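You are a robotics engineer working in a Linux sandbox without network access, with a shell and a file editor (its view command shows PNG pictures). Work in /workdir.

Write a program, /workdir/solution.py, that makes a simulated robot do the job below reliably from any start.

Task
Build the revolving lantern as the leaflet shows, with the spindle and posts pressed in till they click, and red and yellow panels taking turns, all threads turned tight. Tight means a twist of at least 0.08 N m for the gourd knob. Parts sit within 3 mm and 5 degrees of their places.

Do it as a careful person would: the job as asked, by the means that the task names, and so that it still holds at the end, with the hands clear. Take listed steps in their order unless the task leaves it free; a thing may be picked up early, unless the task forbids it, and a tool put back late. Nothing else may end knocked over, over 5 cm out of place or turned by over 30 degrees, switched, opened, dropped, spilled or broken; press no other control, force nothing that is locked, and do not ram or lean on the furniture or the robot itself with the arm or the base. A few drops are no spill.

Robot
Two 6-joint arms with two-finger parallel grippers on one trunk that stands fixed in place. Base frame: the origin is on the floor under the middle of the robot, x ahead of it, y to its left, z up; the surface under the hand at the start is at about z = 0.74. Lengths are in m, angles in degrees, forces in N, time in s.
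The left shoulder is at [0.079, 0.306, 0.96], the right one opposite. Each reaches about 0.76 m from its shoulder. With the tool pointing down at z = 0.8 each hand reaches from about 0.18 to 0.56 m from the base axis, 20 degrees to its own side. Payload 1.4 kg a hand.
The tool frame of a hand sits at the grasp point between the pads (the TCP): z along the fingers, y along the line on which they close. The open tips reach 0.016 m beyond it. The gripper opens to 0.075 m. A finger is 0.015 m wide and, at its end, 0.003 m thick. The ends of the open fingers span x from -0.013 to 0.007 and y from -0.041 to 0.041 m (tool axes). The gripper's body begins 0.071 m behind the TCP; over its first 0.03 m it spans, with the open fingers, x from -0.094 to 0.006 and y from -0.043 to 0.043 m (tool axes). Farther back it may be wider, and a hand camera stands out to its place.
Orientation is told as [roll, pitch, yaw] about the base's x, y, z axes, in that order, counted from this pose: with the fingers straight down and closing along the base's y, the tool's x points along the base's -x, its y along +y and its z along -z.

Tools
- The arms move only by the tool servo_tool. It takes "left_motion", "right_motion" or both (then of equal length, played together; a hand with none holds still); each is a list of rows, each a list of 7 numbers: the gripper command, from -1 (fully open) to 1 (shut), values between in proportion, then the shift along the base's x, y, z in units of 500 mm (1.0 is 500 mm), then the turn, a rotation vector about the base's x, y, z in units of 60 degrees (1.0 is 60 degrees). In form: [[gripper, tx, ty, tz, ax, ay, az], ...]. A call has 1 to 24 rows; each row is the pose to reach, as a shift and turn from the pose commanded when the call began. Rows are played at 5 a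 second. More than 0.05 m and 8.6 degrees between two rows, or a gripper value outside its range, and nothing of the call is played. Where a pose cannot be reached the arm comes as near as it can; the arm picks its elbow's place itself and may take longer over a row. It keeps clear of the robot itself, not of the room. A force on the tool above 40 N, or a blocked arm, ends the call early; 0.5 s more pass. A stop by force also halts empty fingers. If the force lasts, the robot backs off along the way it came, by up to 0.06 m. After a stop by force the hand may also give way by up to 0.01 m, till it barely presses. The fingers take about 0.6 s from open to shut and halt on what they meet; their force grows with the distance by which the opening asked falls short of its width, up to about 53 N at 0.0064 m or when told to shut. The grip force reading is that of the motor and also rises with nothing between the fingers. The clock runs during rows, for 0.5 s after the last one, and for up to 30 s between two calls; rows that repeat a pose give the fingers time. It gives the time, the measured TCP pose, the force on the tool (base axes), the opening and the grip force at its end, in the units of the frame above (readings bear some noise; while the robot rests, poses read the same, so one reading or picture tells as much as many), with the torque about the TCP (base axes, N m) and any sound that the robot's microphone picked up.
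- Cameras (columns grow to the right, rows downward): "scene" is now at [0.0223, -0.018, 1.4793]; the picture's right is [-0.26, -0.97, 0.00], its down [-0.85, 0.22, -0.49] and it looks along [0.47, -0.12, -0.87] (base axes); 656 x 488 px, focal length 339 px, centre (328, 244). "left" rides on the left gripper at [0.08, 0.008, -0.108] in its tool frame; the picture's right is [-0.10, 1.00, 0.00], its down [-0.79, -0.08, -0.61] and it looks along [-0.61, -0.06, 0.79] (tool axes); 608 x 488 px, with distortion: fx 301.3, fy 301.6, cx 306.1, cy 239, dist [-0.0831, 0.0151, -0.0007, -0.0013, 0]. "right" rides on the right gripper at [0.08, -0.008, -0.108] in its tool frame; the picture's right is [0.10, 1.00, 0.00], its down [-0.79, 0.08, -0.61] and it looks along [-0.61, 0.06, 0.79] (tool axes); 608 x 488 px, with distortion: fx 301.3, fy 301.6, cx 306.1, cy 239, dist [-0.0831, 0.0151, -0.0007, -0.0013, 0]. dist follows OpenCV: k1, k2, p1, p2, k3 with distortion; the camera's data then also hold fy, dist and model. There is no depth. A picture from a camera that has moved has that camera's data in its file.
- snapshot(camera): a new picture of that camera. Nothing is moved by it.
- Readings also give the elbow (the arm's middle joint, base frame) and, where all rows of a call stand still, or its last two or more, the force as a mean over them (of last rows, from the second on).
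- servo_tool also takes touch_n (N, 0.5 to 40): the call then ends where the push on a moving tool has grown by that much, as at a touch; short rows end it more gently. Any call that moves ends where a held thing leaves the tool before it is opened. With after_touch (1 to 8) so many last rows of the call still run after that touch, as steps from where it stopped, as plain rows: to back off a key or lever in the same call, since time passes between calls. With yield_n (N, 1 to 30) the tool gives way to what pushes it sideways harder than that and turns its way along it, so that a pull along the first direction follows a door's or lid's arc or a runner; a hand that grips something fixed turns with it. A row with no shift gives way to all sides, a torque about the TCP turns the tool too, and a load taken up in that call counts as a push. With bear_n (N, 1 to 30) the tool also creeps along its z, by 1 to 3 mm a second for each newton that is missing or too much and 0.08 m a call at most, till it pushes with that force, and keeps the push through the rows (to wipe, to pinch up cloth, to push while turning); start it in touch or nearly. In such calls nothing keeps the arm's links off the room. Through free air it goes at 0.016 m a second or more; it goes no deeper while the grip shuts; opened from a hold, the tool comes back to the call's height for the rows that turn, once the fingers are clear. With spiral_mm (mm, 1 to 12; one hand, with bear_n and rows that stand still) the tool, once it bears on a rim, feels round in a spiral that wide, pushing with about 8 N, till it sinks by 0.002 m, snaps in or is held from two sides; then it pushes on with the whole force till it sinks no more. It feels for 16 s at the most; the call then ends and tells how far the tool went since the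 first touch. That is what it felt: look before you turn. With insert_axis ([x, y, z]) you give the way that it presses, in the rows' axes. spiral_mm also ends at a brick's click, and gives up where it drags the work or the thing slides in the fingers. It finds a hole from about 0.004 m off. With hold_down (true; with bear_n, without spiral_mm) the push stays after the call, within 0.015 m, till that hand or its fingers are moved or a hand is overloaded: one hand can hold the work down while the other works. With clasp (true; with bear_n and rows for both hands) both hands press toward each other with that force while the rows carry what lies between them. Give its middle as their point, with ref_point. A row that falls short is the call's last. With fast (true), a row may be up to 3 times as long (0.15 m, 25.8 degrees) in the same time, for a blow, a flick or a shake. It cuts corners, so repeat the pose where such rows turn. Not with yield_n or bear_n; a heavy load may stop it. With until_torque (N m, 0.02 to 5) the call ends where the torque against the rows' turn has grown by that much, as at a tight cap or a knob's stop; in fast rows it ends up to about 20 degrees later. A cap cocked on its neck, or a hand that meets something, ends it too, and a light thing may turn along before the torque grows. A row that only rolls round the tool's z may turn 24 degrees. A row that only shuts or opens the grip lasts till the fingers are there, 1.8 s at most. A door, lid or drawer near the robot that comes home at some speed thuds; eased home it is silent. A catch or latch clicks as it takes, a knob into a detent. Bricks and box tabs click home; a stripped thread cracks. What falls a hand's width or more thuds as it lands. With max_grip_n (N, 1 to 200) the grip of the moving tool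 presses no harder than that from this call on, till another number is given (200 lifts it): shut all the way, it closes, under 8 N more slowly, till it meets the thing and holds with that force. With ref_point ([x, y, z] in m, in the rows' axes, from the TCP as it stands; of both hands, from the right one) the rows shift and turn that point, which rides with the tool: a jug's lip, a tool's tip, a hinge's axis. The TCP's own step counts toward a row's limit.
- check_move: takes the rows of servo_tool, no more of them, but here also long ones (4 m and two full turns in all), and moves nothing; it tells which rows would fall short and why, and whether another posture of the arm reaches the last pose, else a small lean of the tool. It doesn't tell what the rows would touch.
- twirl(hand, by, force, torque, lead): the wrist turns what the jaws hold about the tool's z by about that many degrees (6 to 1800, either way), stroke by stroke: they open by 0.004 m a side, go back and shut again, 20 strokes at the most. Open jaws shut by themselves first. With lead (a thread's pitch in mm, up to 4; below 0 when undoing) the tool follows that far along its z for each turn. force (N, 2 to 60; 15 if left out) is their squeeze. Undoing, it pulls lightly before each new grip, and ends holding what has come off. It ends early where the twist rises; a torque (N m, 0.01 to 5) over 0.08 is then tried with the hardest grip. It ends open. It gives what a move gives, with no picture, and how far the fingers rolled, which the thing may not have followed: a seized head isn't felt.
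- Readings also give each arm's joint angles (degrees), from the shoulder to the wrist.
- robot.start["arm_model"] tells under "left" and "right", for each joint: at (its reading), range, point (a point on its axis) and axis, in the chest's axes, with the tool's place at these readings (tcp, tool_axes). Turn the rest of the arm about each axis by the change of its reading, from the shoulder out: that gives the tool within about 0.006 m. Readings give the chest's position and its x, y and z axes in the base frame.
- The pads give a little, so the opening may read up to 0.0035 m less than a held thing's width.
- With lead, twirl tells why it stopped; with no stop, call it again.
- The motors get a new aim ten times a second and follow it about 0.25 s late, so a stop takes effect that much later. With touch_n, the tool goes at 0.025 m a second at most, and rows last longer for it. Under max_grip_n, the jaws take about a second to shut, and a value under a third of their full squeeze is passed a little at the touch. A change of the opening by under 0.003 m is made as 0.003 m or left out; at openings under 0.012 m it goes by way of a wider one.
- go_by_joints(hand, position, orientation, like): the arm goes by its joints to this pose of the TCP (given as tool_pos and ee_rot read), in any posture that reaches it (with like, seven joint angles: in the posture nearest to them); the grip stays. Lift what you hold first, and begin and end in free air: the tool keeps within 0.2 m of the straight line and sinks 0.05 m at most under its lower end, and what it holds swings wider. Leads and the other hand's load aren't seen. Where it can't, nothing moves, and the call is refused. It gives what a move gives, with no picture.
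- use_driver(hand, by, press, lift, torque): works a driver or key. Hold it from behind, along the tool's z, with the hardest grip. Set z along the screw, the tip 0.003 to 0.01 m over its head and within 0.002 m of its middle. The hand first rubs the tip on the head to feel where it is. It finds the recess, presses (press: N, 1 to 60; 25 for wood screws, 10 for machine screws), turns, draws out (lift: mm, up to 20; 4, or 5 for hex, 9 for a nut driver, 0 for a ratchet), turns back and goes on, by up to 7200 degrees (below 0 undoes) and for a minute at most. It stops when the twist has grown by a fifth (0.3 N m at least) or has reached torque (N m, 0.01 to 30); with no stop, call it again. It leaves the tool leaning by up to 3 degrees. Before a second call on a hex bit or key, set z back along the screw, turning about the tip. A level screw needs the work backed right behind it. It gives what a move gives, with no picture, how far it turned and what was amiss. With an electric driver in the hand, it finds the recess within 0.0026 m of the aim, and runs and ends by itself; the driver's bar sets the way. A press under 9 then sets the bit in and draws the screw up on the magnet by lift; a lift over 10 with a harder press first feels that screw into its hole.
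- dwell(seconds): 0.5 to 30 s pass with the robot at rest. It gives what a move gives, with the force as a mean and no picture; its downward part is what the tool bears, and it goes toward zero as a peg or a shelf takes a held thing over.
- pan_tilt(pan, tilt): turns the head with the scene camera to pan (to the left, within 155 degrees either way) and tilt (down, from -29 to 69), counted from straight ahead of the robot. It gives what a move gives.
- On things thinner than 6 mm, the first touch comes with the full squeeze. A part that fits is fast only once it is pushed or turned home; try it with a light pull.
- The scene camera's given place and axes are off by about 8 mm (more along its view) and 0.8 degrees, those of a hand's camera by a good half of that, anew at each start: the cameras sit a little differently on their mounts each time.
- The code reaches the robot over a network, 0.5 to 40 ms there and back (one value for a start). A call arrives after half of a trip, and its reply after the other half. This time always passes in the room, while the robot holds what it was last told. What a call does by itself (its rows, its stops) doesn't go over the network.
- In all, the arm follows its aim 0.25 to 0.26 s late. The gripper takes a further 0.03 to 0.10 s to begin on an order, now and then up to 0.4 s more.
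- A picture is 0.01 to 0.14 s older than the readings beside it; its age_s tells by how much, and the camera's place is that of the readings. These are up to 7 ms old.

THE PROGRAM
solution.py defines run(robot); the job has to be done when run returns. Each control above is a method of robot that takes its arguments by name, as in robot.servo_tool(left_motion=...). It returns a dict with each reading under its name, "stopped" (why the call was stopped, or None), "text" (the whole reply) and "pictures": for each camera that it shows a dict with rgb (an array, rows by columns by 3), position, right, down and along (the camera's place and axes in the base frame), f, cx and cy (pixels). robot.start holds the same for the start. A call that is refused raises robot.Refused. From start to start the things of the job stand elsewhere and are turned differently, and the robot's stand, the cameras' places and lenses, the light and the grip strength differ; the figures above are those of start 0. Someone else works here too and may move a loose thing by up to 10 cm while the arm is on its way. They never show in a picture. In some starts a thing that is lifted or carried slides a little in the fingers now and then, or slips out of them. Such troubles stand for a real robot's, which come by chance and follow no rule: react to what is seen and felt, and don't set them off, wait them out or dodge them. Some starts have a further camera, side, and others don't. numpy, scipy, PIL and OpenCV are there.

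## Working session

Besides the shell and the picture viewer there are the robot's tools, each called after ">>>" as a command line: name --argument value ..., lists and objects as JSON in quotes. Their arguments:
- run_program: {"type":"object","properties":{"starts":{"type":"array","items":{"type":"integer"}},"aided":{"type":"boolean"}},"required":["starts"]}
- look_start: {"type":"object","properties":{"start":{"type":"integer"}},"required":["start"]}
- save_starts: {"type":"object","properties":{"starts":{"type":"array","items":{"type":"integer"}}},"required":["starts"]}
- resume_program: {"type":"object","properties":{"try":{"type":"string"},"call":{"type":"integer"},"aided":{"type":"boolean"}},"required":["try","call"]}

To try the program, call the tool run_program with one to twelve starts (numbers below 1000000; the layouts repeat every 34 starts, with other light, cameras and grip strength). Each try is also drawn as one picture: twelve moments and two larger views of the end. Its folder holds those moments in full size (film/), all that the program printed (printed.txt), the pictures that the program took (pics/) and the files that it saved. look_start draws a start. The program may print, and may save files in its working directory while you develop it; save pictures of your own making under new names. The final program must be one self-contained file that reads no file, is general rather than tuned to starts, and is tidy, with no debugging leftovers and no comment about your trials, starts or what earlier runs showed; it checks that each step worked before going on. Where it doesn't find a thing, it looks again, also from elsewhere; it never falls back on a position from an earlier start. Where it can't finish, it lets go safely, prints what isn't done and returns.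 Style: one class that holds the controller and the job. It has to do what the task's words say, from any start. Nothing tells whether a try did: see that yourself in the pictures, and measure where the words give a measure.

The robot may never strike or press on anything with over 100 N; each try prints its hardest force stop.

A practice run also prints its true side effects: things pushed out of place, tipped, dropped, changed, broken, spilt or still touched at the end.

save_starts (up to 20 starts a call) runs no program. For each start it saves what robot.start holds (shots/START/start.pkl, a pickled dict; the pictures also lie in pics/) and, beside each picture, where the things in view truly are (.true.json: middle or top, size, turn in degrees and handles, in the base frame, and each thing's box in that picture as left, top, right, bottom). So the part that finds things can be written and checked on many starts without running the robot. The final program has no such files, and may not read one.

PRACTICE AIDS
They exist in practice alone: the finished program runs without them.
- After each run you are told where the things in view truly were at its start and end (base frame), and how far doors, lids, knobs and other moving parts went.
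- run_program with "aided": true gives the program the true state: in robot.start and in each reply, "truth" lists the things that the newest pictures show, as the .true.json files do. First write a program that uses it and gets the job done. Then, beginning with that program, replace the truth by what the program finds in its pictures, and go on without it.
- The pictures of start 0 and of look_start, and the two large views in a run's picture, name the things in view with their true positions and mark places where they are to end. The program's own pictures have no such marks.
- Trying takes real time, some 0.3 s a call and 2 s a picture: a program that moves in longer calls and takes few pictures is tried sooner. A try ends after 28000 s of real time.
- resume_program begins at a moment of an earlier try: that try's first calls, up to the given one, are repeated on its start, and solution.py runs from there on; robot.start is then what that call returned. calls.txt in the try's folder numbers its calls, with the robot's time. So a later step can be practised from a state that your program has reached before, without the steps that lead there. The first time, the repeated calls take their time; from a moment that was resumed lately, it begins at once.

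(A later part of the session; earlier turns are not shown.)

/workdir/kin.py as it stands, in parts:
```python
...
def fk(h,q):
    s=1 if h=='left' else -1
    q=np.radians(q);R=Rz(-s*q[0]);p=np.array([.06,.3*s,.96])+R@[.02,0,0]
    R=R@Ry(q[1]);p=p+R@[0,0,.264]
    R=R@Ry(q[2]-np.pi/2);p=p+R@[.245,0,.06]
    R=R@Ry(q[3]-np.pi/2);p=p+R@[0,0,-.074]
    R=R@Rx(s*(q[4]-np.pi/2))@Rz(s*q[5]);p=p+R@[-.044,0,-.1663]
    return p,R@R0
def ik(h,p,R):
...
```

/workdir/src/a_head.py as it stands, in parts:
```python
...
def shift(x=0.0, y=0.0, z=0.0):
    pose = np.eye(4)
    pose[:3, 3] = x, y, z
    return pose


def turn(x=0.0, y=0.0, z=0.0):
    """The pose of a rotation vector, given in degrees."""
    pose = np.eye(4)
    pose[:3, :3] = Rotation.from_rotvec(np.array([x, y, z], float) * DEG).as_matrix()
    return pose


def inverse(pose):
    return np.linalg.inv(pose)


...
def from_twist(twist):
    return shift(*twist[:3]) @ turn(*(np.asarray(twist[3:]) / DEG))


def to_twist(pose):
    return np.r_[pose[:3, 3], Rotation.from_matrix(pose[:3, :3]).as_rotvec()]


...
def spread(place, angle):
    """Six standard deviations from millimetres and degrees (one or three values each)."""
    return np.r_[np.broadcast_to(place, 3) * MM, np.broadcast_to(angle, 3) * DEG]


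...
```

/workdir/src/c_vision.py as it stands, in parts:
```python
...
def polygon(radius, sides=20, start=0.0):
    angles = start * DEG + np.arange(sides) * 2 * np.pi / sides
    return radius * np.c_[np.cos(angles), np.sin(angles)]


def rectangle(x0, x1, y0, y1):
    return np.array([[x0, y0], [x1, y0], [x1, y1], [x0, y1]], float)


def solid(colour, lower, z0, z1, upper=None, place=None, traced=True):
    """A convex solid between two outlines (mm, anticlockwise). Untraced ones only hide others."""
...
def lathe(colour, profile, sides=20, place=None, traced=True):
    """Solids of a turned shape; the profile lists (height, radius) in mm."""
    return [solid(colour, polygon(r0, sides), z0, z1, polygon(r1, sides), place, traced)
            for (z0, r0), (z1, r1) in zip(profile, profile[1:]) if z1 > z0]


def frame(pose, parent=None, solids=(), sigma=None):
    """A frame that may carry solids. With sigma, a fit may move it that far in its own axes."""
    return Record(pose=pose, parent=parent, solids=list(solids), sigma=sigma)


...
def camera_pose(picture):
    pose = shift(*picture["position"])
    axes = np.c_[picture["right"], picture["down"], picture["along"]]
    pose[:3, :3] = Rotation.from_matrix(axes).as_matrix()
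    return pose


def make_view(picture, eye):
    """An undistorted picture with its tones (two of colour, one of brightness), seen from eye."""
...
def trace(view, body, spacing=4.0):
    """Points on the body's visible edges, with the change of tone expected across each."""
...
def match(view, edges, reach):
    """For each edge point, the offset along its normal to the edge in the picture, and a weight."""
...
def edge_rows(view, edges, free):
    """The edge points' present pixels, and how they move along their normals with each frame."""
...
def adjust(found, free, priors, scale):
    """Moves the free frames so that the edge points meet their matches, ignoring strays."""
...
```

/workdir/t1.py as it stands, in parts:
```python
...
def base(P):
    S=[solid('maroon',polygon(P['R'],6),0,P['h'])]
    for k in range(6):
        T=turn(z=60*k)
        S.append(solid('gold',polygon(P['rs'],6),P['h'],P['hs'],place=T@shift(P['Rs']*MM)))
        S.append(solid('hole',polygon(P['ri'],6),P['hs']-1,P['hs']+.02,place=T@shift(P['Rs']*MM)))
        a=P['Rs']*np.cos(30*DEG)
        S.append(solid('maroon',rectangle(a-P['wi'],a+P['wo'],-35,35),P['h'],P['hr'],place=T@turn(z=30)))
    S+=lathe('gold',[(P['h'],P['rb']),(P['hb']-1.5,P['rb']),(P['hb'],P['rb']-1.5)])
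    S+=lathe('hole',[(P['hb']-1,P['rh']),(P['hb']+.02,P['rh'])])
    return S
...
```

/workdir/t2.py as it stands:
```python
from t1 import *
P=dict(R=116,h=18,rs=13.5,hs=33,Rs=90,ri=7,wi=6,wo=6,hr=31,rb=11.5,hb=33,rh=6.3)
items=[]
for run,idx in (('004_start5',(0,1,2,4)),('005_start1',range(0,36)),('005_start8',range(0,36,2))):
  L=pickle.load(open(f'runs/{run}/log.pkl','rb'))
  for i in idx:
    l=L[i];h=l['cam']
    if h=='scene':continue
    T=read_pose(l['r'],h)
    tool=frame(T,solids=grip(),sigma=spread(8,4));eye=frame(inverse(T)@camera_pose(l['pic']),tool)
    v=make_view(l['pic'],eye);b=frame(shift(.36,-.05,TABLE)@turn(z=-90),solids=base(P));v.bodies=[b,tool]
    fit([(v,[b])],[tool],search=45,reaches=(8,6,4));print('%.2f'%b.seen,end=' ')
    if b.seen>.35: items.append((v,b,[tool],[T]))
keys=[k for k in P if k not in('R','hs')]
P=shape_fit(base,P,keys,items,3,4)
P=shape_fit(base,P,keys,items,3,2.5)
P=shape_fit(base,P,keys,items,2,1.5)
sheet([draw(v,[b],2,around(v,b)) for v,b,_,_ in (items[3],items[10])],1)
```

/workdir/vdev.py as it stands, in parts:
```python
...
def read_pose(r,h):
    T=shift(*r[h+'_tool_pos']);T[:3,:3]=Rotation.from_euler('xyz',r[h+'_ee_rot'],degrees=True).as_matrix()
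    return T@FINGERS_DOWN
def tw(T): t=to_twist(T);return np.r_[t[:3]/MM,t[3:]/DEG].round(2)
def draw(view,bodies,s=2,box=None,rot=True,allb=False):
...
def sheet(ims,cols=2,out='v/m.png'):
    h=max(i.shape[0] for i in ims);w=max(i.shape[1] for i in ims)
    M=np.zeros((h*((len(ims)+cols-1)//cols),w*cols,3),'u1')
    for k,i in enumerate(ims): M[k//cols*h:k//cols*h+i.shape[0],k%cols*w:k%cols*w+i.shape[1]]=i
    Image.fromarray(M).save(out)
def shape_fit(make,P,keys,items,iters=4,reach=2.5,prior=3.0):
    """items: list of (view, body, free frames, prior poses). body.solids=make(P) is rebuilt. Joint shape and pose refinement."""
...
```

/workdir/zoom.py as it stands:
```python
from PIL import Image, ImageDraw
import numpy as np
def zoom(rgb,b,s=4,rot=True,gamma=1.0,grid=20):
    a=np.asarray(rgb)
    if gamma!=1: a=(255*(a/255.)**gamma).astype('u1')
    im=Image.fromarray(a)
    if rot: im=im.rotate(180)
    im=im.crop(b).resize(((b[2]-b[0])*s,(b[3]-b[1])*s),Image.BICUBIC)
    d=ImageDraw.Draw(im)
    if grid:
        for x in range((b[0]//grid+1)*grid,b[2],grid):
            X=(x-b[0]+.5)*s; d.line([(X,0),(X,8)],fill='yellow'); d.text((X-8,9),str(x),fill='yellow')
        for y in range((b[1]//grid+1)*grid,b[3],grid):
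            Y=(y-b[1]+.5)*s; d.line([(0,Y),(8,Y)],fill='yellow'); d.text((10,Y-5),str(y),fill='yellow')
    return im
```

View /workdir/v/m.png

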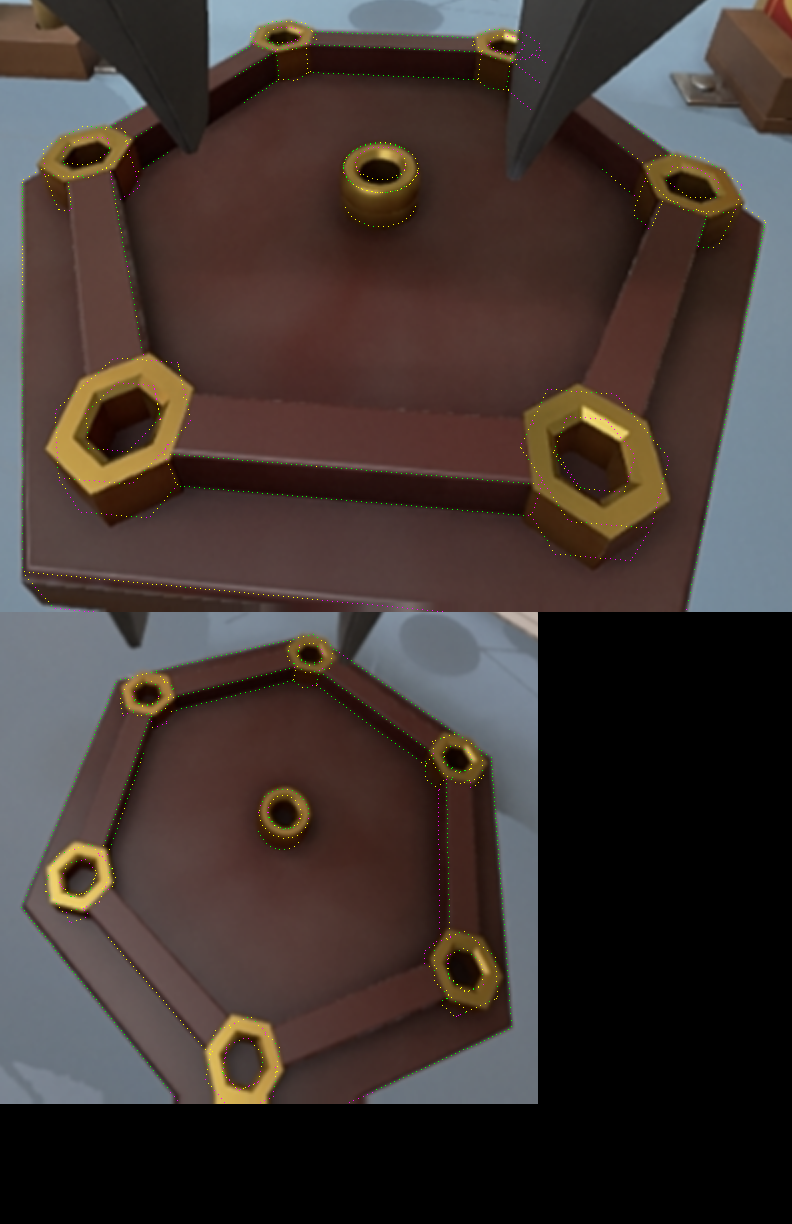

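```bash
cd /workdir; sed -i "s/polygon(P\['rs'\],6)/polygon(P['rs'],6,30)/; s/polygon(P\['ri'\],6)/polygon(P['ri'],6,30)/" t1.py; sed -i "s/^P=dict.*/P=dict(R=116,h=18,rs=14,hs=32,Rs=90.3,ri=7.5,wi=5.7,wo=5.9,hr=31,rb=11.3,hb=33,rh=6.8)/; s/not in('R','hs')/not in('R','hb')/; s/^sheet.*/sheet([draw(v,[b],2,around(v,b)) for v,b,_,_ in (items[3],)],1)/" t2.py; python3 t2.py | cut -c280-
```

```text
 rms 0.503 n 40969 h=17.54(0.07) rs=13.87(0.01) hs=31.54(0.07) Rs=90.76(0.02) ri=7.63(0.03) wi=5.56(0.03) wo=5.77(0.03) hr=30.69(0.08) rb=11.28(0.03) rh=7.21(0.06)
```

View /workdir/v/m.png

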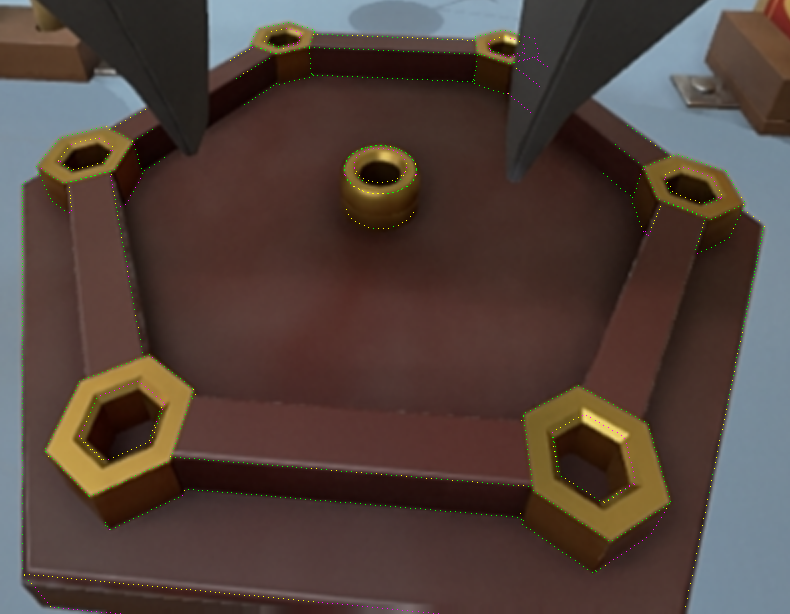

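```bash
cd /workdir; cat > t3.py <<'E'
from vdev import *
L=pickle.load(open('runs/004_start5/log.pkl','rb'));l=L[16];p=l['pic']
M=inverse(read_pose(l['r'],'right'))@camera_pose(p)
K=np.array([[p['f'],0,p['cx']-.5],[0,p['fy'],p['cy']-.5],[0,0,1]])
def ray(x,y):
    u=cv2.undistortPoints(np.array([[[607-x,487-y]]],float),K,np.array(p['dist']))[0,0]
    return M[:3,:3]@np.r_[u,1]
def plane(x,y,ax,val):
    r=ray(x,y);return (M[:3,3]+r*(val-M[ax,3])/r[ax])*1000
def tri(a,b):
    ra,rb=ray(*a),ray(*b)*[1,-1,1];oa,ob=M[:3,3],M[:3,3]*[1,-1,1]
    t=np.linalg.lstsq(np.c_[ra,-rb],ob-oa,rcond=None)[0];return (oa+t[0]*ra)*1000,(ob+t[1]*rb)*1000
print(tri((211,273),(368,286)),tri((218,256),(366.5,267)),tri((181,237),(399,254)),tri((146,151),(418,168)))
for q in((216,93),(217,180),(218,256),(211,273),(146,151),(135,132),(192,94)): print(q,plane(*q,1,.0375))
for q in((382,137),(374,200),(366.5,267),(368,286),(418,168),(411,140)): print(q,plane(*q,1,-.0375))
for q in((207,274),(181,237),(89,150),(78,131),(135,132),(372,286),(399,254),(478,183),(513,124),(286,130),(286,95),(152,93),(141,60),(450,30)): print(q,plane(*q,0,.004))
# overview of cameras' lenses
for s in range(0,34,5):
    d=pickle.load(open(f'shots/{s}/start.pkl','rb'))
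    print([(c,q['f'],q['rgb'].shape[:2]) for c,q in d['pictures'].items()],tw(inverse(read_pose(d,'left'))@camera_pose(d['pictures']['left'])),tw(inverse(read_pose(d,'right'))@camera_pose(d['pictures']['right'])))
from zoom import zoom
L=pickle.load(open('runs/005_start1/log.pkl','rb'))
sheet([np.array(zoom(L[i]['pic']['rgb'],(100,0,500,310),1,gamma=.6,grid=0)) for i in(2,3,20,21)]+[np.array(zoom(pickle.load(open('shots/5/start.pkl','rb'))['pictures']['scene']['rgb'],(0,100,133,250),3,False,.6,0))[:310]]+[np.array(zoom(pickle.load(open('shots/6/start.pkl','rb'))['pictures']['scene']['rgb'],(370,100,503,230),3,False,.6,0))[60:370]],3)
E
python3 t3.py
```

```text
(array([ 37.859,  21.571, -38.473]), array([ 37.8  ,  21.571, -38.509])) (array([ 31.335,  21.516, -37.606]), array([ 31.116,  21.52 , -37.761])) (array([ 36.091,  26.743, -51.336]), array([ 36.138,  26.743, -51.299])) (array([ 40.85 ,  22.072, -79.796]), array([ 41.038,  22.079, -79.54 ]))
(216, 93) [-35.153  37.5   -54.302]
(217, 180) [-15.699  37.5   -26.122]
(218, 256) [ 4.38  37.5    1.009]
(211, 273) [14.597 37.5   -0.536]
(146, 151) [ 20.25   37.5   -65.079]
(135, 132) [ 21.157  37.5   -70.985]
(192, 94) [-13.935  37.5   -63.708]
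(382, 137) [-70.637 -37.5   -17.285]
(374, 200) [-52.043 -37.5    12.428]
(366.5, 267) [-26.151 -37.5    43.74 ]
(368, 286) [-11.396 -37.5    41.574]
(418, 168) [ -1.432 -37.5   -48.778]
(411, 140) [-17.735 -37.5   -48.727]
(207, 274) [ 4.    47.16  18.037]
(181, 237) [  4.     51.575 -10.346]
(89, 150) [  4.     70.45  -53.231]
(78, 131) [  4.     70.32  -60.276]
(135, 132) [  4.     50.545 -60.245]
(372, 286) [  4.    -34.377  16.221]
(399, 254) [  4.    -40.498 -10.179]
(478, 183) [  4.    -55.436 -48.972]
(513, 124) [  4.    -55.941 -69.061]
(286, 130) [  4.      4.024 -62.566]
(286, 95) [  4.      3.668 -72.557]
(152, 93) [  4.     40.302 -72.319]
(141, 60) [  4.     40.104 -80.786]
(450, 30) [  4.    -32.123 -89.005]
[('scene', 339.0, (488, 656)), ('right', 301.3, (488, 608)), ('left', 301.3, (488, 608))] [  80.27    8.26 -108.03  -28.51  -31.39   91.77] [  80.6    -7.25 -107.76  -30.57  -27.69   81.1 ]
[('scene', 300.4, (488, 656)), ('right', 301.3, (488, 608)), ('left', 301.3, (488, 608))] [  80.21    8.3  -108.02  -28.44  -31.4    91.82] [  80.47   -7.37 -107.76  -30.57  -27.66   81.17]
[('scene', 306.7, (488, 656)), ('right', 301.3, (488, 608)), ('left', 301.3, (488, 608)), ('side', 855.1, (640, 800))] [  79.07    7.85 -108.22  -28.39  -31.41   91.76] [  78.8    -7.45 -108.14  -30.42  -27.73   81.14]
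[('scene', 307.7, (488, 656)), ('right', 301.3, (488, 608)), ('left', 301.3, (488, 608)), ('side', 855.1, (640, 800))] [  79.5     8.22 -107.81  -28.47  -31.46   91.75] [  79.58   -7.16 -107.78  -30.53  -27.75   81.1 ]
[('scene', 256.0, (488, 656)), ('right', 301.3, (488, 608)), ('left', 301.3, (488, 608)), ('side', 781.8, (640, 800))] [  79.98    6.96 -108.08  -28.51  -31.44   91.77] [  79.78   -8.91 -107.89  -30.64  -27.79   81.06]
[('scene', 280.9, (488, 656)), ('right', 301.3, (488, 608)), ('left', 301.3, (488, 608)), ('side', 855.1, (640, 800))] [  79.58    7.39 -108.21  -28.31  -31.37   91.83] [  79.18   -8.19 -108.    -30.5   -27.69   81.2 ]
[('scene', 250.9, (488, 656)), ('right', 301.3, (488, 608)), ('left', 301.3, (488, 608))] [  79.69    8.57 -108.02  -28.48  -31.4    91.76] [  79.96   -6.83 -107.52  -30.56  -27.74   81.11]
```

View /workdir/v/m.png

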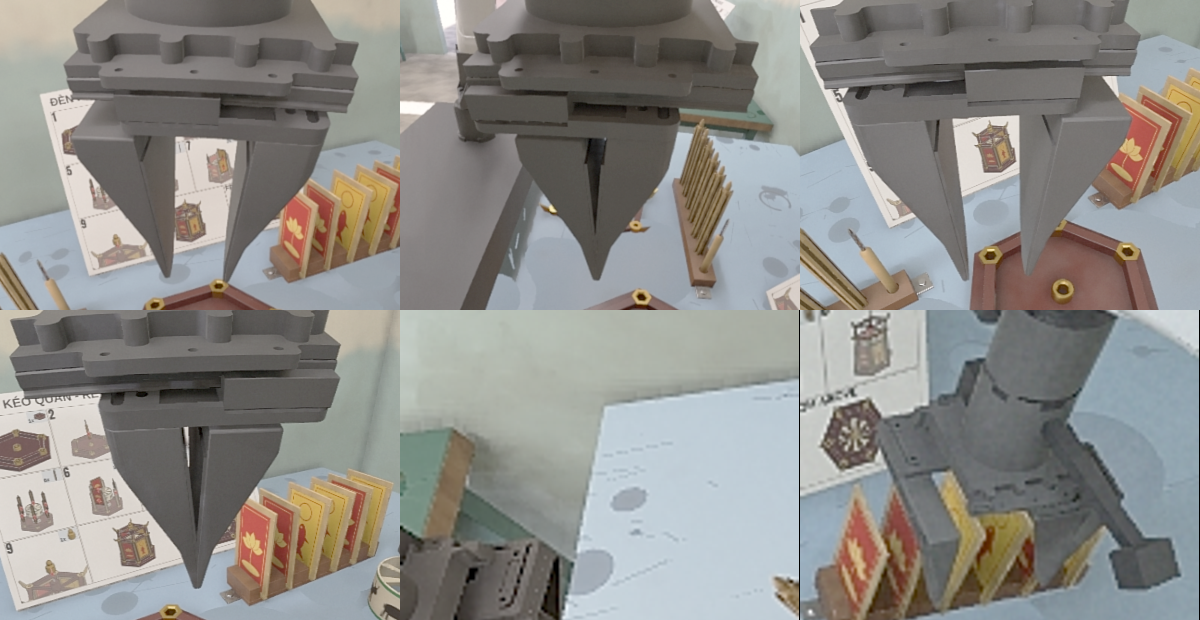

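```bash
cd /workdir; cat > t4.py <<'E'
from vdev import *
def mirror(o,s): return o if s>0 else (o*[1,-1])[::-1]
def fingers(P,w,hand='right'):
    S=[]
    secs=[(-62,P['a3'],P['b2'],P['i2'],P['t2']),(P['z2'],P['a2'],P['b2'],P['i2'],P['t2']),(P['z1'],P['a1'],P['b1'],P['i1'],P['t1']),(P['z0'],P['a0'],P['b0'],0,P['t0'])]
    for s in(1,-1):
        out=[mirror(rectangle(a,b,w*500+i,w*500+t),s) for z,a,b,i,t in secs]
        for k in range(3): S.append(solid('finger',out[k],secs[k][0],secs[k+1][0],out[k+1],traced=k>0))
    S.append(solid('finger',rectangle(-94,8,-46,46),-110,-60,traced=False))
    return S
P=dict(a3=-60,a2=-52,b2=5,i2=0,t2=25.5,z2=-50,z1=-10,a1=-25,b1=4,i1=0,t1=8.5,z0=16,a0=-9,b0=4,t0=3)
MOUNT={'left':from_twist(np.r_[np.array([79.8,8,-108])*MM,np.array([-28.44,-31.4,91.78])*DEG]),'right':from_twist(np.r_[np.array([79.8,-8,-108])*MM,np.array([-30.55,-27.73,81.12])*DEG])}
if __name__=='__main__':
  groups={}
  def add(key,pic,h,w):
    if key not in groups: groups[key]=(frame(MOUNT[h].copy(),None,sigma=spread(4,.45)),[])
    groups[key][1].append((pic,w,h))
  for s in range(34):
    d=pickle.load(open(f'shots/{s}/start.pkl','rb'))
    for h in('left','right'): add((s,h),d['pictures'][h],h,.075)
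  items=[];sc=[]
  for key,(eye,ps) in groups.items():
    pic,w,h=ps[0];v=make_view(pic,eye);b=frame(np.eye(4),solids=fingers(P,w));v.bodies=[b]
    COLOURS['table']=np.array([-.03,0,5.])
    fit([(v,[b])],[eye],search=40,reaches=(8,6,4,3));sc.append(b.seen)
    if b.seen>.3: items.append((v,b,[eye],[MOUNT[h]]))
  print(np.round(sc,2))
  keys=[k for k in P if k not in('a3','i2','i1')]
  for r in(5,3,2): P=shape_fit(lambda P:fingers(P,.075),P,keys,items,3,r)
  D=np.array([tw(inverse(p[0])@f[0].pose) for v,b,f,p in items]);print(D.mean(0),D.std(0))
  pickle.dump(P,open('finger.pkl','wb'))
  sheet([draw(v,[b],2,(90,200,570,420)) for v,b,_,_ in (items[3],items[10])],1)
E
python3 t4.py
```

```text
[0.64 0.69 0.71 0.68 0.64 0.46 0.58 0.75 0.65 0.7  0.66 0.52 0.7  0.42 0.76 0.75 0.72 0.59 0.72 0.83 0.69 0.75 0.39 0.51 0.37 0.77 0.67 0.52 0.65 0.8  0.45 0.75 0.71
 0.49 0.7  0.54 0.66 0.61 0.64 0.65 0.64 0.52 0.36 0.67 0.73 0.72 0.65 0.6  0.63 0.79 0.69 0.48 0.72 0.7  0.66 0.68 0.65 0.58 0.67 0.51 0.78 0.68 0.75 0.64 0.59 0.63
 0.7  0.62]
rms 0.467 n 10823 a2=-52.48(0.56) b2=8.69(0.57) t2=21.22(0.29) z2=-53.66(0.54) z1=-9.27(0.48) a1=-25.87(0.47) b1=4.53(0.46) t1=7.48(0.08) z0=15.82(0.48) a0=-7.16(0.48) b0=4.95(0.47) t0=2.93(0.06)
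rms 0.359 n 10578 a2=-52.36(0.57) b2=9.02(0.58) t2=20.96(0.31) z2=-53.74(0.55) z1=-9.03(0.49) a1=-25.44(0.47) b1=4.86(0.47) t1=7.17(0.09) z0=15.75(0.48) a0=-6.88(0.48) b0=5.11(0.47) t0=2.95(0.06)
rms 0.321 n 10265 a2=-51.93(0.59) b2=8.96(0.59) t2=21.02(0.33) z2=-53.59(0.56) z1=-9.07(0.49) a1=-25.26(0.48) b1=4.96(0.47) t1=7.13(0.11) z0=15.61(0.48) a0=-6.76(0.49) b0=5.24(0.47) t0=2.94(0.06)
[-0.189 -0.     0.069 -0.02  -0.049 -0.088] [2.279 2.48  4.555 0.243 0.159 0.264]
```

View /workdir/v/m.png

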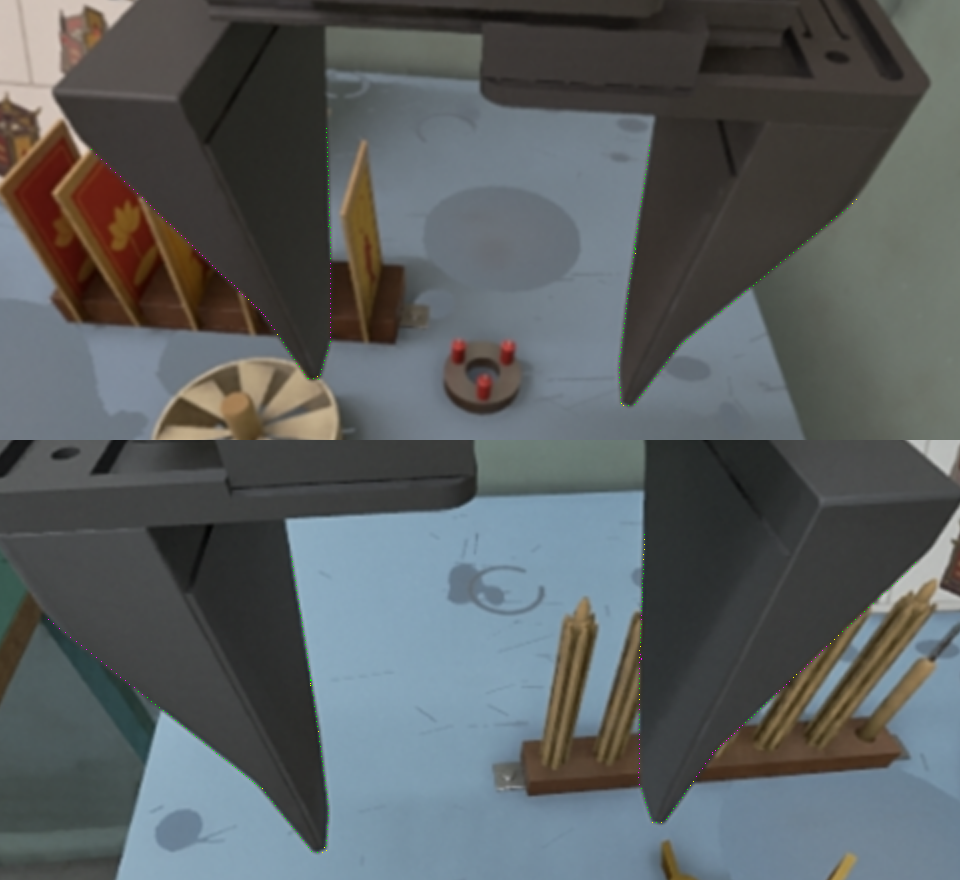

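```bash
cd /workdir; cat >> vdev.py <<'E'
def shape_fit2(P,keys,items,iters=3,reach=2.5,prior=3.0,spacing=3):
    """items: (sights, free, priors); sights: (view, body, make)"""
    P=dict(P);P0=dict(P)
    for it in range(iters):
        cache={}
        def get(make):
            if make not in cache:
                S=make(P);ed=lambda S:np.concatenate([s.corners[s.edges] for s in S if s.traced]);A=ed(S)
                cache[make]=S,A,np.stack([(ed(make({**P,k:P[k]+.05}))-A)/.05 for k in keys],-1)
            return cache[make]
        H=np.eye(len(keys))/prior**2;g=np.array([(P0[k]-P[k])/prior**2 for k in keys]);res=[]
        for sights,free,pri in items:
            for view,body,make in sights: body.solids=get(make)[0]
            for _ in range(2):
                found=[];mk=[]
                for view,body,make in sights:
                    e=trace(view,body,spacing)
                    if len(e.pixels)<5: continue
                    o,w=match(view,e,reach);found.append((view,e,e.pixels+o[:,None]*e.normals,w));mk.append(make)
                adjust(found,free,pri,reach/2.5)
            st=np.concatenate([f.sigma for f in free])**-2.
            dr=np.concatenate([to_twist(inverse(p)@f.pose) for p,f in zip(pri,free)])
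            Hpp=np.diag(st);Hps=np.zeros((len(st),len(keys)));gp=-st*dr
            for (view,e,goal,w),make in zip(found,mk):
                S,A,dA=get(make)
                d=A[:,1]-A[:,0];L=(d*d).sum(1)+1e-14
                t=(((e.points[:,None]-A[:,0])*d).sum(2)/L).clip(0,1)
                j=np.linalg.norm(e.points[:,None]-A[:,0]-t[...,None]*d,axis=2).argmin(1);t=t[np.arange(len(j)),j][:,None,None]
                dP=dA[j,0]*(1-t)+dA[j,1]*t
                px,Jp=edge_rows(view,e,free)
                loose=frame(np.eye(4),e.body);e2=Record(**{**vars(e),'body':loose})
                Js=np.einsum('ni,nik->nk',edge_rows(view,e2,[loose])[1][:,:3],dP)
                miss=((goal-px)*e.normals).sum(1);w=w/(1+(miss/(reach/2.5))**2)**2/1.2**2
                Hpp+=Jp.T@(Jp*w[:,None]);Hps+=Jp.T@(Js*w[:,None]);gp+=Jp.T@(w*miss)
                H+=Js.T@(Js*w[:,None]);g+=Js.T@(w*miss);res.append(miss[w>.1])
            H-=Hps.T@np.linalg.solve(Hpp,Hps);g-=Hps.T@np.linalg.solve(Hpp,gp)
        for k,x in zip(keys,np.linalg.solve(H,g)): P[k]+=x
    sd=np.sqrt(np.diag(np.linalg.inv(H)));res=np.concatenate(res)
    print('rms %.3f n %d'%(res.std(),len(res)),' '.join('%s=%.2f(%.2f)'%(k,P[k],s) for k,s in zip(keys,sd)))
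    for sights,_,_ in items:
        for v,b,make in sights: b.solids=make(P)
    return P
E
cat > t5.py <<'E'
from t4 import *
from functools import partial
P=pickle.load(open('finger.pkl','rb'));COLOURS['table']=np.array([-.03,0,5.])
mk={}
def make(w):
    w=round(w,4)
    return mk.setdefault(w,partial(fingers,w=w))
items=[];G={}
def add(key,ps,h):
    eye=frame(MOUNT[h].copy(),None,sigma=spread([2.5,2.5,4.5],.45));S=[]
    for pic,w in ps:
        v=make_view(pic,eye);b=frame(np.eye(4),solids=fingers(P,w));v.bodies=[b];S.append((v,b,make(w)))
    fit([(S[0][0],[S[0][1]])],[eye],search=40,reaches=(8,6,4,3))
    items.append((S,[eye],[MOUNT[h]]));G[key]=eye
for s in range(10,34):
    d=pickle.load(open(f'shots/{s}/start.pkl','rb'))
    for h in('left','right'): add((s,h),[(d['pictures'][h],.0752)],h)
for run in('005_start1','005_start8'):
    L=pickle.load(open(f'runs/{run}/log.pkl','rb'))
    for h in('left','right'):
        ps=[(l['pic'],l['r'][h+'_gripper_width']) for l in L if l['cam']==h][:10];print([w for _,w in ps[:5]])
        add((run,h),ps,h)
keys=[k for k in P if k not in('a3',)]
for r in(4,2): P=shape_fit2(P,keys,items,3,r)
D=np.array([tw(f[0].pose@inverse(p[0])) for S,f,p in items]);print(D.mean(0),D.std(0))
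pickle.dump(P,open('finger2.pkl','wb'));pickle.dump({k:e.pose for k,e in G.items()},open('mounts.pkl','wb'))
for S,f,p in items[-2:]:
    for v,b,_ in S[:5]:
        e=frame(f[0].pose.copy(),None,sigma=spread(4,.01));v.eye=e;fit([(v,[b])],[e],reaches=(3,2));print(tw(e.pose@inverse(f[0].pose))[:3],round(b.seen,2),end=' | ')
    print()
E
python3 t5.py
```

```text
[0.075, 0.049, 0.026, 0.0, 0.075]
[0.075, 0.049, 0.026, 0.0, 0.075]
[0.0749, 0.0489, 0.026, 0.0, 0.0746]
[0.0749, 0.0489, 0.026, 0.0, 0.0749]
rms 0.483 n 12833 a2=-71.18(1.37) b2=7.76(0.45) i2=4.57(0.29) t2=22.04(0.07) z2=-52.47(0.52) z1=-9.75(0.53) a1=-23.97(0.49) b1=5.53(0.45) i1=-0.31(0.05) t1=6.83(0.06) z0=15.38(0.52) a0=-6.64(0.47) b0=5.32(0.46) t0=2.93(0.05)
rms 0.299 n 12011 a2=-74.27(1.51) b2=7.33(0.45) i2=5.17(0.32) t2=22.14(0.10) z2=-52.03(0.53) z1=-9.30(0.54) a1=-24.25(0.50) b1=4.71(0.46) i1=-0.23(0.06) t1=7.33(0.08) z0=15.47(0.52) a0=-6.79(0.47) b0=5.15(0.46) t0=2.90(0.06)
[ 0.023 -0.23  -0.114  0.072 -0.038 -0.04 ] [3.358 2.505 4.109 0.238 0.25  0.217]
[ 0.05 -0.01 -0.01] 0.86 | [-0.2  -0.03  0.37] 0.57 | [-0.3   0.02  0.27] 0.57 | [ 1.59  0.12 -0.66] 0.55 | [ 0.04 -0.01 -0.07] 0.83 | 
[-0.01  0.01  0.09] 0.91 | [-0.24  0.02  0.22] 0.74 | [-0.24 -0.04  0.41] 0.81 | [0.63 0.37 0.58] 0.56 | [ 0.07 -0.   -0.09] 0.91 | 
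```

```bash
cd /workdir; cat > t6.py <<'E'
from t4 import *
import kin
from functools import partial
PF=pickle.load(open('finger2.pkl','rb'));MT=pickle.load(open('mounts.pkl','rb'))
def base(P):
    S=lathe('maroon',[(0,P['R']-P['c0']),(1.,P['R']),(P['h']-1,P['R']),(P['h'],P['R']-P['c'])],6) if 0 else [solid('maroon',polygon(P['R'],6),P['z0'],P['h'])]
    for k in range(6):
        T=turn(z=60*k)
        S.append(solid('gold',polygon(P['rs'],6,30),P['h'],P['hs'],place=T@shift(P['Rs']*MM)))
        a=P['Rs']*np.cos(30*DEG)
        S.append(solid('maroon',rectangle(a-P['wi'],a+P['wo'],-35,35),P['h'],P['hr'],place=T@turn(z=30)))
    S+=lathe('gold',[(P['h'],P['rb']),(P['hb']-1.5,P['rb']),(P['hb'],P['rb']-1.5)])
    return S
P=dict(R=115,z0=0,h=17.5,rs=13.75,hs=31.4,Rs=90,wi=5.6,wo=5.8,hr=30.6,rb=11.2,hb=33)
if __name__=='__main__':
  items=[];meta=[]
  for run in('005_start1','005_start8'):
    L=pickle.load(open(f'runs/{run}/log.pkl','rb'))
    for l in L:
        h=l['cam']
        if h=='scene':continue
        T=read_pose(l['r'],h)
        tool=frame(T,solids=fingers(PF,l['r'][h+'_gripper_width']),sigma=spread(12,5));eye=frame(MT[run,h],tool)
        v=make_view(l['pic'],eye);b=frame(shift(.36,-.05,TABLE)@turn(z=-90),solids=base(P));v.bodies=[b,tool]
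        fit([(v,[b])],[tool],search=55,reaches=(8,6,4))
        if b.seen>.4: items.append(([(v,b,base)],[tool],[T]));meta.append((run,h,l))
        else: print('miss',run,h,b.seen)
  for r in(2.5,1.5): P=shape_fit2(P,[k for k in P if k not in('Rs','hb')],items,3,r)
  out=[]
  for (S,f,p),(run,h,l) in zip(items,meta):
    v,b,_=S[0];found=fit([(v,[b])],f,reaches=(2,1.5));H=adjust(found,f,p,1.)
    out.append((run,h,np.array(l['r'][h+'_joint angles'])[[0,1,3,4,5,6]],p[0],f[0].pose,H,l['r'],l['cmd']))
    if run[-1]=='1': print(h,out[-1][2],tw(inverse(p[0])@f[0].pose),round(b.seen,2))
  print((np.sqrt(np.diag(np.linalg.inv(H)))/spread(1,1)))
  pickle.dump(out,open('cal.pkl','wb'))
E
python3 t6.py
```

```text
miss 005_start1 left 0.3706467661691542
rms 0.338 n 41094 R=115.06(0.03) z0=1.32(0.14) h=17.71(0.08) rs=13.76(0.01) hs=31.81(0.08) wi=5.54(0.03) wo=5.75(0.03) hr=30.63(0.09) rb=11.02(0.03)
rms 0.249 n 38104 R=115.00(0.03) z0=1.12(0.15) h=17.67(0.09) rs=13.77(0.01) hs=31.72(0.08) wi=5.53(0.03) wo=5.73(0.03) hr=30.53(0.10) rb=10.91(0.03)
right [40.   2.5 96.  63.6 94.9 29.3] [ 3.82 11.08 -3.94 -1.22 -3.87  2.69] 0.84
right [ 31.1  19.8  77.2  76.8  77.2 -47.2] [-3.31  6.4   0.74  3.49 -2.41  1.63] 0.84
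right [ 48.8   8.6  95.1  68.6 100.3  69.1] [10.16  9.16 -3.08 -3.21 -2.32  3.09] 0.9
right [ 42.2  10.2  85.   81.8  87.2 -47.9] [-7.87  9.18  1.86  3.86 -2.27  2.27] 0.9
right [ 37.8  10.3  89.6  74.4  88.7 -32.8] [-4.6  10.16  0.54  2.95 -3.36  2.25] 0.91
right [ 44.6  -4.7 114.4  49.  101.3  28.7] [ 2.24 11.47 -5.48 -1.11 -3.67  3.07] 0.91
right [42.7 32.2 74.  72.9 92.3  4. ] [-0.44 12.57  2.02  0.81 -4.17  2.6 ] 0.86
right [40.5 10.  91.7 70.7 90.9 15.9] [ 2.35 12.33  0.02 -0.22 -4.23  2.34] 0.89
right [ 40.5  -3.8 115.3  49.8  84.1  -4.1] [-2.34 10.93 -1.98  1.05 -3.75  1.91] 0.91
right [ 46.   -3.2 117.9  39.2  88.9  -6.9] [-4.16 11.21 -3.77  1.27 -3.67  2.24] 0.88
right [ 38.4   5.4  93.2  67.   89.2 -21.8] [-3.68 11.1  -1.82  2.18 -3.6   2.21] 0.87
right [ 29.1  29.2  75.7  71.3  82.3 -75.1] [-5.16  2.11  0.32  3.57 -0.76  1.89] 0.85
right [ 34.   25.8  74.4  76.1  78.4 -68. ] [-5.27  2.48  1.05  3.56 -0.93  1.82] 0.84
right [ 40.8   2.9 101.5  57.5  88.9  -2. ] [-1.37 11.06 -2.36  0.92 -4.03  2.34] 0.92
right [48.5  7.7 98.7 55.6 91.8 -7.7] [-3.63 11.42 -2.47  1.18 -3.71  2.46] 0.87
right [ 47.8   9.6  82.6  81.5  92.1 -23.5] [-6.47 13.01  0.45  2.41 -3.43  2.6 ] 0.84
right [39.9 23.5 90.2 41.  90.   0. ] [-0.58 11.43 -5.    0.6  -4.1   2.  ] 0.93
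left [ 52.8  10.2 101.5  48.3 103.8  36.8] [ 2.18 13.63  8.7  -2.15  2.62  5.31] 0.87
left [ 43.6  34.7  69.3  70.5  81.4 -52.7] [9.44 6.38 4.49 2.4  1.93 3.9 ] 0.84
left [45.3 33.8 66.5 80.  92.9 25.8] [-1.18 11.26  5.29 -1.29  2.43  4.14] 0.87
left [ 61.5  26.4  78.   57.2 103.1  43.4] [ 2.   15.41 11.02 -2.71  2.44  5.4 ] 0.89
left [58.  32.9 60.3 72.6 90.1 -0.1] [ 7.81 12.34  8.07 -0.35  3.4   4.57] 0.91
left [46.7 36.4 59.3 74.  88.5 11.8] [ 3.86 12.31  6.12 -0.81  2.9   4.33] 0.88
left [51.6 12.2 96.2 49.5 95.  19.5] [ 4.95 14.29  7.92 -1.36  3.12  4.8 ] 0.86
left [55.  27.5 68.8 68.6 92.6 -1.6] [ 8.33 12.89  7.7  -0.29  3.15  4.46] 0.9
left [56.5 39.6 59.5 73.9 95.9  8.7] [ 4.63 14.49  7.78 -0.74  3.28  4.46] 0.84
left [44.2 31.  70.6 69.1 94.8 42.7] [-0.12 10.82  6.38 -2.38  2.19  4.7 ] 0.89
left [57.6 30.6 68.3 68.1 94.7 14.3] [ 4.92 14.42  8.41 -1.18  3.31  4.68] 0.81
left [ 49.9  32.9  71.7  71.5  92.  -47.6] [8.99 6.17 5.85 2.39 2.27 4.43] 0.82
left [44.6 19.5 87.1 67.8 89.5 49.7] [-1.72  9.96  5.55 -2.54  1.63  4.35] 0.84
left [ 46.5  14.2  90.6  58.7  78.1 -40.8] [11.56  7.3   5.03  1.66  2.59  3.68] 0.83
left [43.9 40.7 51.9 82.8 92.7 54. ] [-1.86  9.24  6.12 -2.6   1.49  4.54] 0.9
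left [ 58.   17.   90.5  57.4  91.1 -14.1] [10.69 11.77  7.66  0.43  3.32  4.39] 0.87
[0.423 0.635 0.304 0.239 0.176 0.069]
```

```bash
cd /workdir; cat > t7.py <<'E'
from vdev import *
import kin
from scipy.optimize import least_squares
D=pickle.load(open('cal.pkl','rb'))
def FK(h,q):
    p,R=kin.fk(h,q);T=shift(*p);T[:3,:3]=R;return T
def grav(h,q):
    def U(q):
        a=np.radians(q);e=.264*np.cos(a[1]);b=a[1]+a[2]-np.pi/2;w=e-.245*np.sin(b)+.06*np.cos(b)
        T=FK(h,q);g=(T@[-.03,0,-.11,1])[2]
        return 9.81*(1.3*e/2+1.0*(e+w)/2+.4*w+1.0*g)
    return np.array([(U(q+.01*np.eye(6)[i])-U(q))/np.radians(.01) for i in range(6)])
for run in('005_start1','005_start8'):
  for h in('left','right'):
    d=[x for x in D if x[0]==run and x[1]==h]
    qs=[kin.ik(h,x[3][:3,3],x[3][:3,:3]) for x in d]
    qt=[kin.ik(h,x[4][:3,3],x[4][:3,:3]) for x in d]
    qc=[kin.ik(h,*x[7]) for x in d]
    tau=[grav(h,q) for q in qs]
    if run[-1]=='1' and h=='right':
        for i in range(len(d)): print((qt[i]-qs[i]).round(2),tau[i].round(2),(qc[i]-qs[i]).round(2))
    for name,n in(('off',6),('off+mount',12),('+sag',16),('+dir',22)):
        def pred(x,i):
            x=np.r_[x,np.zeros(22-len(x))]
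            q=qs[i]+x[:6]-np.r_[0,x[12:16],0]*tau[i]-x[16:22]*np.sign(qs[i]-qs[max(i-1,0)])
            return FK(h,q)@from_twist(x[6:12]*spread(1,1))
        sig=np.r_[[3]*6,1,1,1,.4,.4,.4,[1]*4,[.3]*6][:n]
        def res(x):
            return np.r_[np.concatenate([to_twist(inverse(d[i][4])@pred(x,i))/spread(.5,.15) for i in range(len(d))]),x/sig]
        x=least_squares(res,np.zeros(n)).x
        r=np.array([tw(inverse(d[i][4])@pred(x,i)) for i in range(len(d))])
        print(run,h,name,np.sqrt((r**2).mean(0)).round(2),x.round(2) if n in(6,22) else '')
E
python3 t7.py
```

```text
005_start1 left off [1.37 1.83 1.54 0.1  0.22 0.15] [-1.05  2.1  -1.36  2.39  0.23 -5.4 ]
005_start1 left off+mount [1.28 1.54 1.6  0.13 0.21 0.15] 
005_start1 left +sag [1.07 1.19 0.85 0.2  0.18 0.13] 
005_start1 left +dir [0.8  0.78 0.81 0.18 0.17 0.16] [-1.05  3.04 -8.84  2.71  0.31 -5.29  1.27 -0.18 -0.27  0.12 -0.07  0.12 -0.06  1.41  0.18 -0.71  0.17  0.03  0.01  0.    0.05 -0.04]
[ 2.52 -3.45  3.44 -3.7   1.84  4.68] [ 0.   -5.31 -4.96 -0.28 -0.02  0.01] [ 0.16 -0.07  0.07 -0.09  0.14  0.26]
[ 1.21 -4.63  6.09 -6.    0.92  3.77] [ 0.   -7.39 -4.72 -0.05 -0.02  0.01] [-0.12  0.15 -0.08  0.03 -0.02 -0.07]
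[ 2.89 -2.69  3.09 -3.69  1.66  5.25] [ 0.   -6.01 -4.83 -0.12 -0.03  0.01] [ 0.24 -0.12  0.19 -0.03  0.3   0.29]
[ 2.55 -4.16  5.03 -5.32  1.32  4.98] [ 0.   -6.04 -4.62  0.03  0.07 -0.  ] [-0.13 -0.15 -0.13  0.16 -0.19 -0.21]
[ 2.15 -4.25  4.95 -5.13  1.13  4.44] [ 0.   -6.12 -4.7  -0.01  0.06 -0.  ] [-0.2  -0.22  0.01 -0.1   0.01  0.02]
[ 2.8  -2.99  2.57 -2.82  2.04  4.9 ] [ 0.   -4.38 -5.03 -0.35  0.04  0.  ] [ 0.04 -0.13  0.1   0.05  0.12 -0.04]
[ 1.99 -3.8   5.87 -6.03  1.35  4.37] [ 0.   -8.79 -4.58  0.12  0.01 -0.01] [-0.03  0.2  -0.3   0.18 -0.16 -0.14]
[ 2.51 -3.63  4.14 -4.53  1.53  4.69] [ 0.   -6.11 -4.74 -0.04 -0.03  0.  ] [ 0.06 -0.32  0.16  0.51  0.12  0.48]
[ 2.49 -3.42  2.96 -3.54  1.82  4.58] [ 0.   -4.41 -4.94 -0.28 -0.04  0.01] [ 0.1  -0.1  -0.01  0.11 -0.1  -0.08]
[ 2.58 -3.12  2.85 -3.49  2.17  4.52] [ 0.   -4.62 -5.05 -0.44  0.01 -0.  ] [-0.11  0.02  0.2  -0.21 -0.01 -0.13]
[ 2.33 -3.9   4.22 -4.46  1.51  4.45] [ 0.   -5.62 -4.88 -0.2   0.04 -0.01] [-0.14  0.19 -0.54  0.31 -0.1  -0.12]
[ 0.84 -3.53  5.33 -5.57  0.36  3.21] [ 0.   -8.61 -4.75 -0.05  0.06 -0.  ] [-0.22  0.21  0.03 -0.18 -0.26 -0.27]
[ 1.02 -3.55  5.15 -5.5   0.69  3.59] [ 0.   -8.16 -4.72 -0.03  0.01  0.  ] [-0.14 -0.03 -0.43  0.42 -0.08 -0.21]
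[ 2.26 -3.6   3.7  -4.14  1.72  4.49] [ 0.   -5.37 -4.97 -0.27 -0.01  0.  ] [ 0.06 -0.27  0.18 -0.05  0.1   0.05]
[ 2.19 -3.07  3.42 -4.06  1.55  4.35] [ 0.   -6.02 -4.96 -0.26  0.03 -0.01] [ 0.05  0.18 -0.12 -0.17  0.2  -0.36]
[ 2.86 -3.44  4.1  -4.58  1.44  5.24] [ 0.   -5.94 -4.62 -0.01  0.08 -0.01] [-0.15  0.33 -0.52  0.43  0.09 -0.27]
[ 1.73 -3.92  5.52 -5.66  1.52  3.49] [ 0.   -8.21 -5.05 -0.42  0.    0.  ] [-0.09  0.12  0.32 -0.15  0.    0.01]
005_start1 right off [2.96 2.08 2.62 0.34 0.36 0.19] [ 1.97 -3.32  3.91 -4.43  1.25  4.27]
005_start1 right off+mount [1.99 1.86 2.21 0.26 0.18 0.16] 
005_start1 right +sag [1.71 1.57 0.43 0.19 0.32 0.15] 
005_start1 right +dir [1.67 1.46 0.44 0.24 0.31 0.16] [ 1.51 -3.92  9.78 -4.28  0.64  3.91  2.65  1.76 -1.15  0.76 -0.39 -0.15  0.21 -1.38  1.51  1.75  0.05  0.    0.03  0.03  0.14  0.09]
005_start8 left off [0.93 1.01 0.82 0.14 0.2  0.16] [ 0.26  0.41  0.33  0.15  0.66 -2.34]
005_start8 left off+mount [0.67 0.71 0.73 0.14 0.19 0.16] 
005_start8 left +sag [0.53 0.58 0.68 0.12 0.14 0.16] 
005_start8 left +dir [0.44 0.49 0.62 0.1  0.14 0.14] [ 0.25  0.59 -3.08  0.87  0.63 -2.3   1.59  0.07  1.83  0.02 -0.19  0.03  0.02  0.49  0.56 -0.28  0.08  0.03  0.02 -0.02  0.05  0.01]
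005_start8 right off [1.05 1.21 1.11 0.22 0.19 0.11] [-0.66 -1.08  1.77 -0.73 -1.47  1.81]
005_start8 right off+mount [0.6  1.1  0.97 0.22 0.15 0.11] 
005_start8 right +sag [0.46 1.02 0.31 0.19 0.15 0.1 ] 
005_start8 right +dir [0.43 0.81 0.28 0.19 0.13 0.12] [-0.68 -1.25  3.68 -0.3  -1.49  1.78  2.01  0.29  1.37  0.07 -0.19 -0.    0.08 -0.57  1.19  0.38  0.1   0.03  0.06  0.09  0.06  0.04]
```

```bash
cd /workdir; cat > t8.py <<'E'
from vdev import *
import kin
D=pickle.load(open('cal.pkl','rb'))
def chain(h,q):
    s=SIDE[h];F=[shift(.06,.3*s,.92)]
    F.append(F[-1]@turn(z=-s*q[0])@shift(.02,0,.04))
    F.append(F[-1]@turn(y=q[1])@shift(0,0,.264))
    F.append(F[-1]@turn(y=q[2]-90)@shift(.245,0,.06))
    F.append(F[-1]@turn(y=q[3]-90)@shift(0,0,-.074))
    F.append(F[-1]@turn(x=s*(q[4]-90)))
    F.append(F[-1]@turn(z=s*q[5])@shift(-.044,0,-.1663)@FINGERS_DOWN)
    return F
def adj(T):
    R=T[:3,:3];p=T[:3,3];X=np.array([[0,-p[2],p[1]],[p[2],0,-p[0]],[-p[1],p[0],0]])
    return np.block([[R,X@R],[np.zeros((3,3)),R]])
def feats(h,q,c):
    F=chain(h,q);A=[adj(inverse(F[-1])@f) for f in F]
    J=np.stack([A[i][:,k] for i,k in enumerate((5,4,4,4,3,5))],1)*DEG
    a=np.radians(q)
    b=a[1]+a[2]-np.pi/2;T=F[-1];r=np.array([np.hypot(*(f[:2,3]-F[0][:2,3])) for f in F])
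    tau=np.array([0,(1.2*(r[2]-r[1])+2*(r[3]-r[1])+(r[6]+.04-r[3]))*9.8,(2*(r[3]-r[2])+(r[6]+.04-r[3]))*9.8,(r[6]+.04-r[3])*5,0,0])
    return np.hstack([J*2.5,J*np.sin(a)*c['s1'],J*np.cos(a)*c['s1'],J*np.sin(2*a)*c['s2'],J*np.cos(2*a)*c['s2'],J*tau*c['g'],
       *[x*spread(c['lp'],c['lr']) for x in A[1:6]],A[0]*spread(c['bp'],c['br']),A[6]*spread(c['tp'],c['tr'])])
def ev(c,show=False):
    ll=0;R=[]
    for run in('005_start1','005_start8'):
      for h in('left','right'):
        d=[x for x in D if x[0]==run and x[1]==h]
        A=np.vstack([feats(h,kin.ik(h,x[3][:3,3],x[3][:3,:3]),c) for x in d]);e=np.concatenate([to_twist(inverse(x[3])@x[4]) for x in d])
        K=A@A.T
        for i,x in enumerate(d): K[6*i:6*i+6,6*i:6*i+6]+=np.linalg.inv(x[5])*c['v']**2+np.diag(spread(c['np'],c['nr'])**2)
        Ki=np.linalg.inv(K);ll+=e@Ki@e+np.linalg.slogdet(K)[1]
        al=Ki@e;R.append([np.linalg.solve(Ki[6*i:6*i+6,6*i:6*i+6],al[6*i:6*i+6])/spread(1,1) for i in range(len(d))])
        if show: print(run,h,np.sqrt((np.array(R[-1])**2).mean(0)).round(2))
    return ll
c=dict(s1=.5,s2=.3,g=.2,lp=.5,lr=.3,bp=2,br=.5,tp=1,tr=.3,v=1,np=.3,nr=.05)
best=ev(c)
for it in range(5):
    for k in c:
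        for f in(2,.5) if it<3 else (1.3,.75):
            c2={**c,k:c[k]*f};l=ev(c2)
            if l<best: best,c=l,c2;break
print({k:round(v,3) for k,v in c.items()},best);ev(c,True)
E
python3 t8.py
```

```text
{'s1': 0.325, 's2': 0.112, 'g': 0.014, 'lp': 0.65, 'lr': 0.112, 'bp': 8, 'br': 0.75, 'tp': 0.75, 'tr': 0.15, 'v': 0.65, 'np': 0.39, 'nr': 0.075} -4763.988121704638
005_start1 left [0.74 0.7  0.33 0.12 0.13 0.12]
005_start1 right [0.54 1.07 0.54 0.21 0.14 0.12]
005_start8 left [0.56 0.7  0.34 0.11 0.12 0.11]
005_start8 right [0.52 1.06 0.49 0.21 0.13 0.1 ]
```

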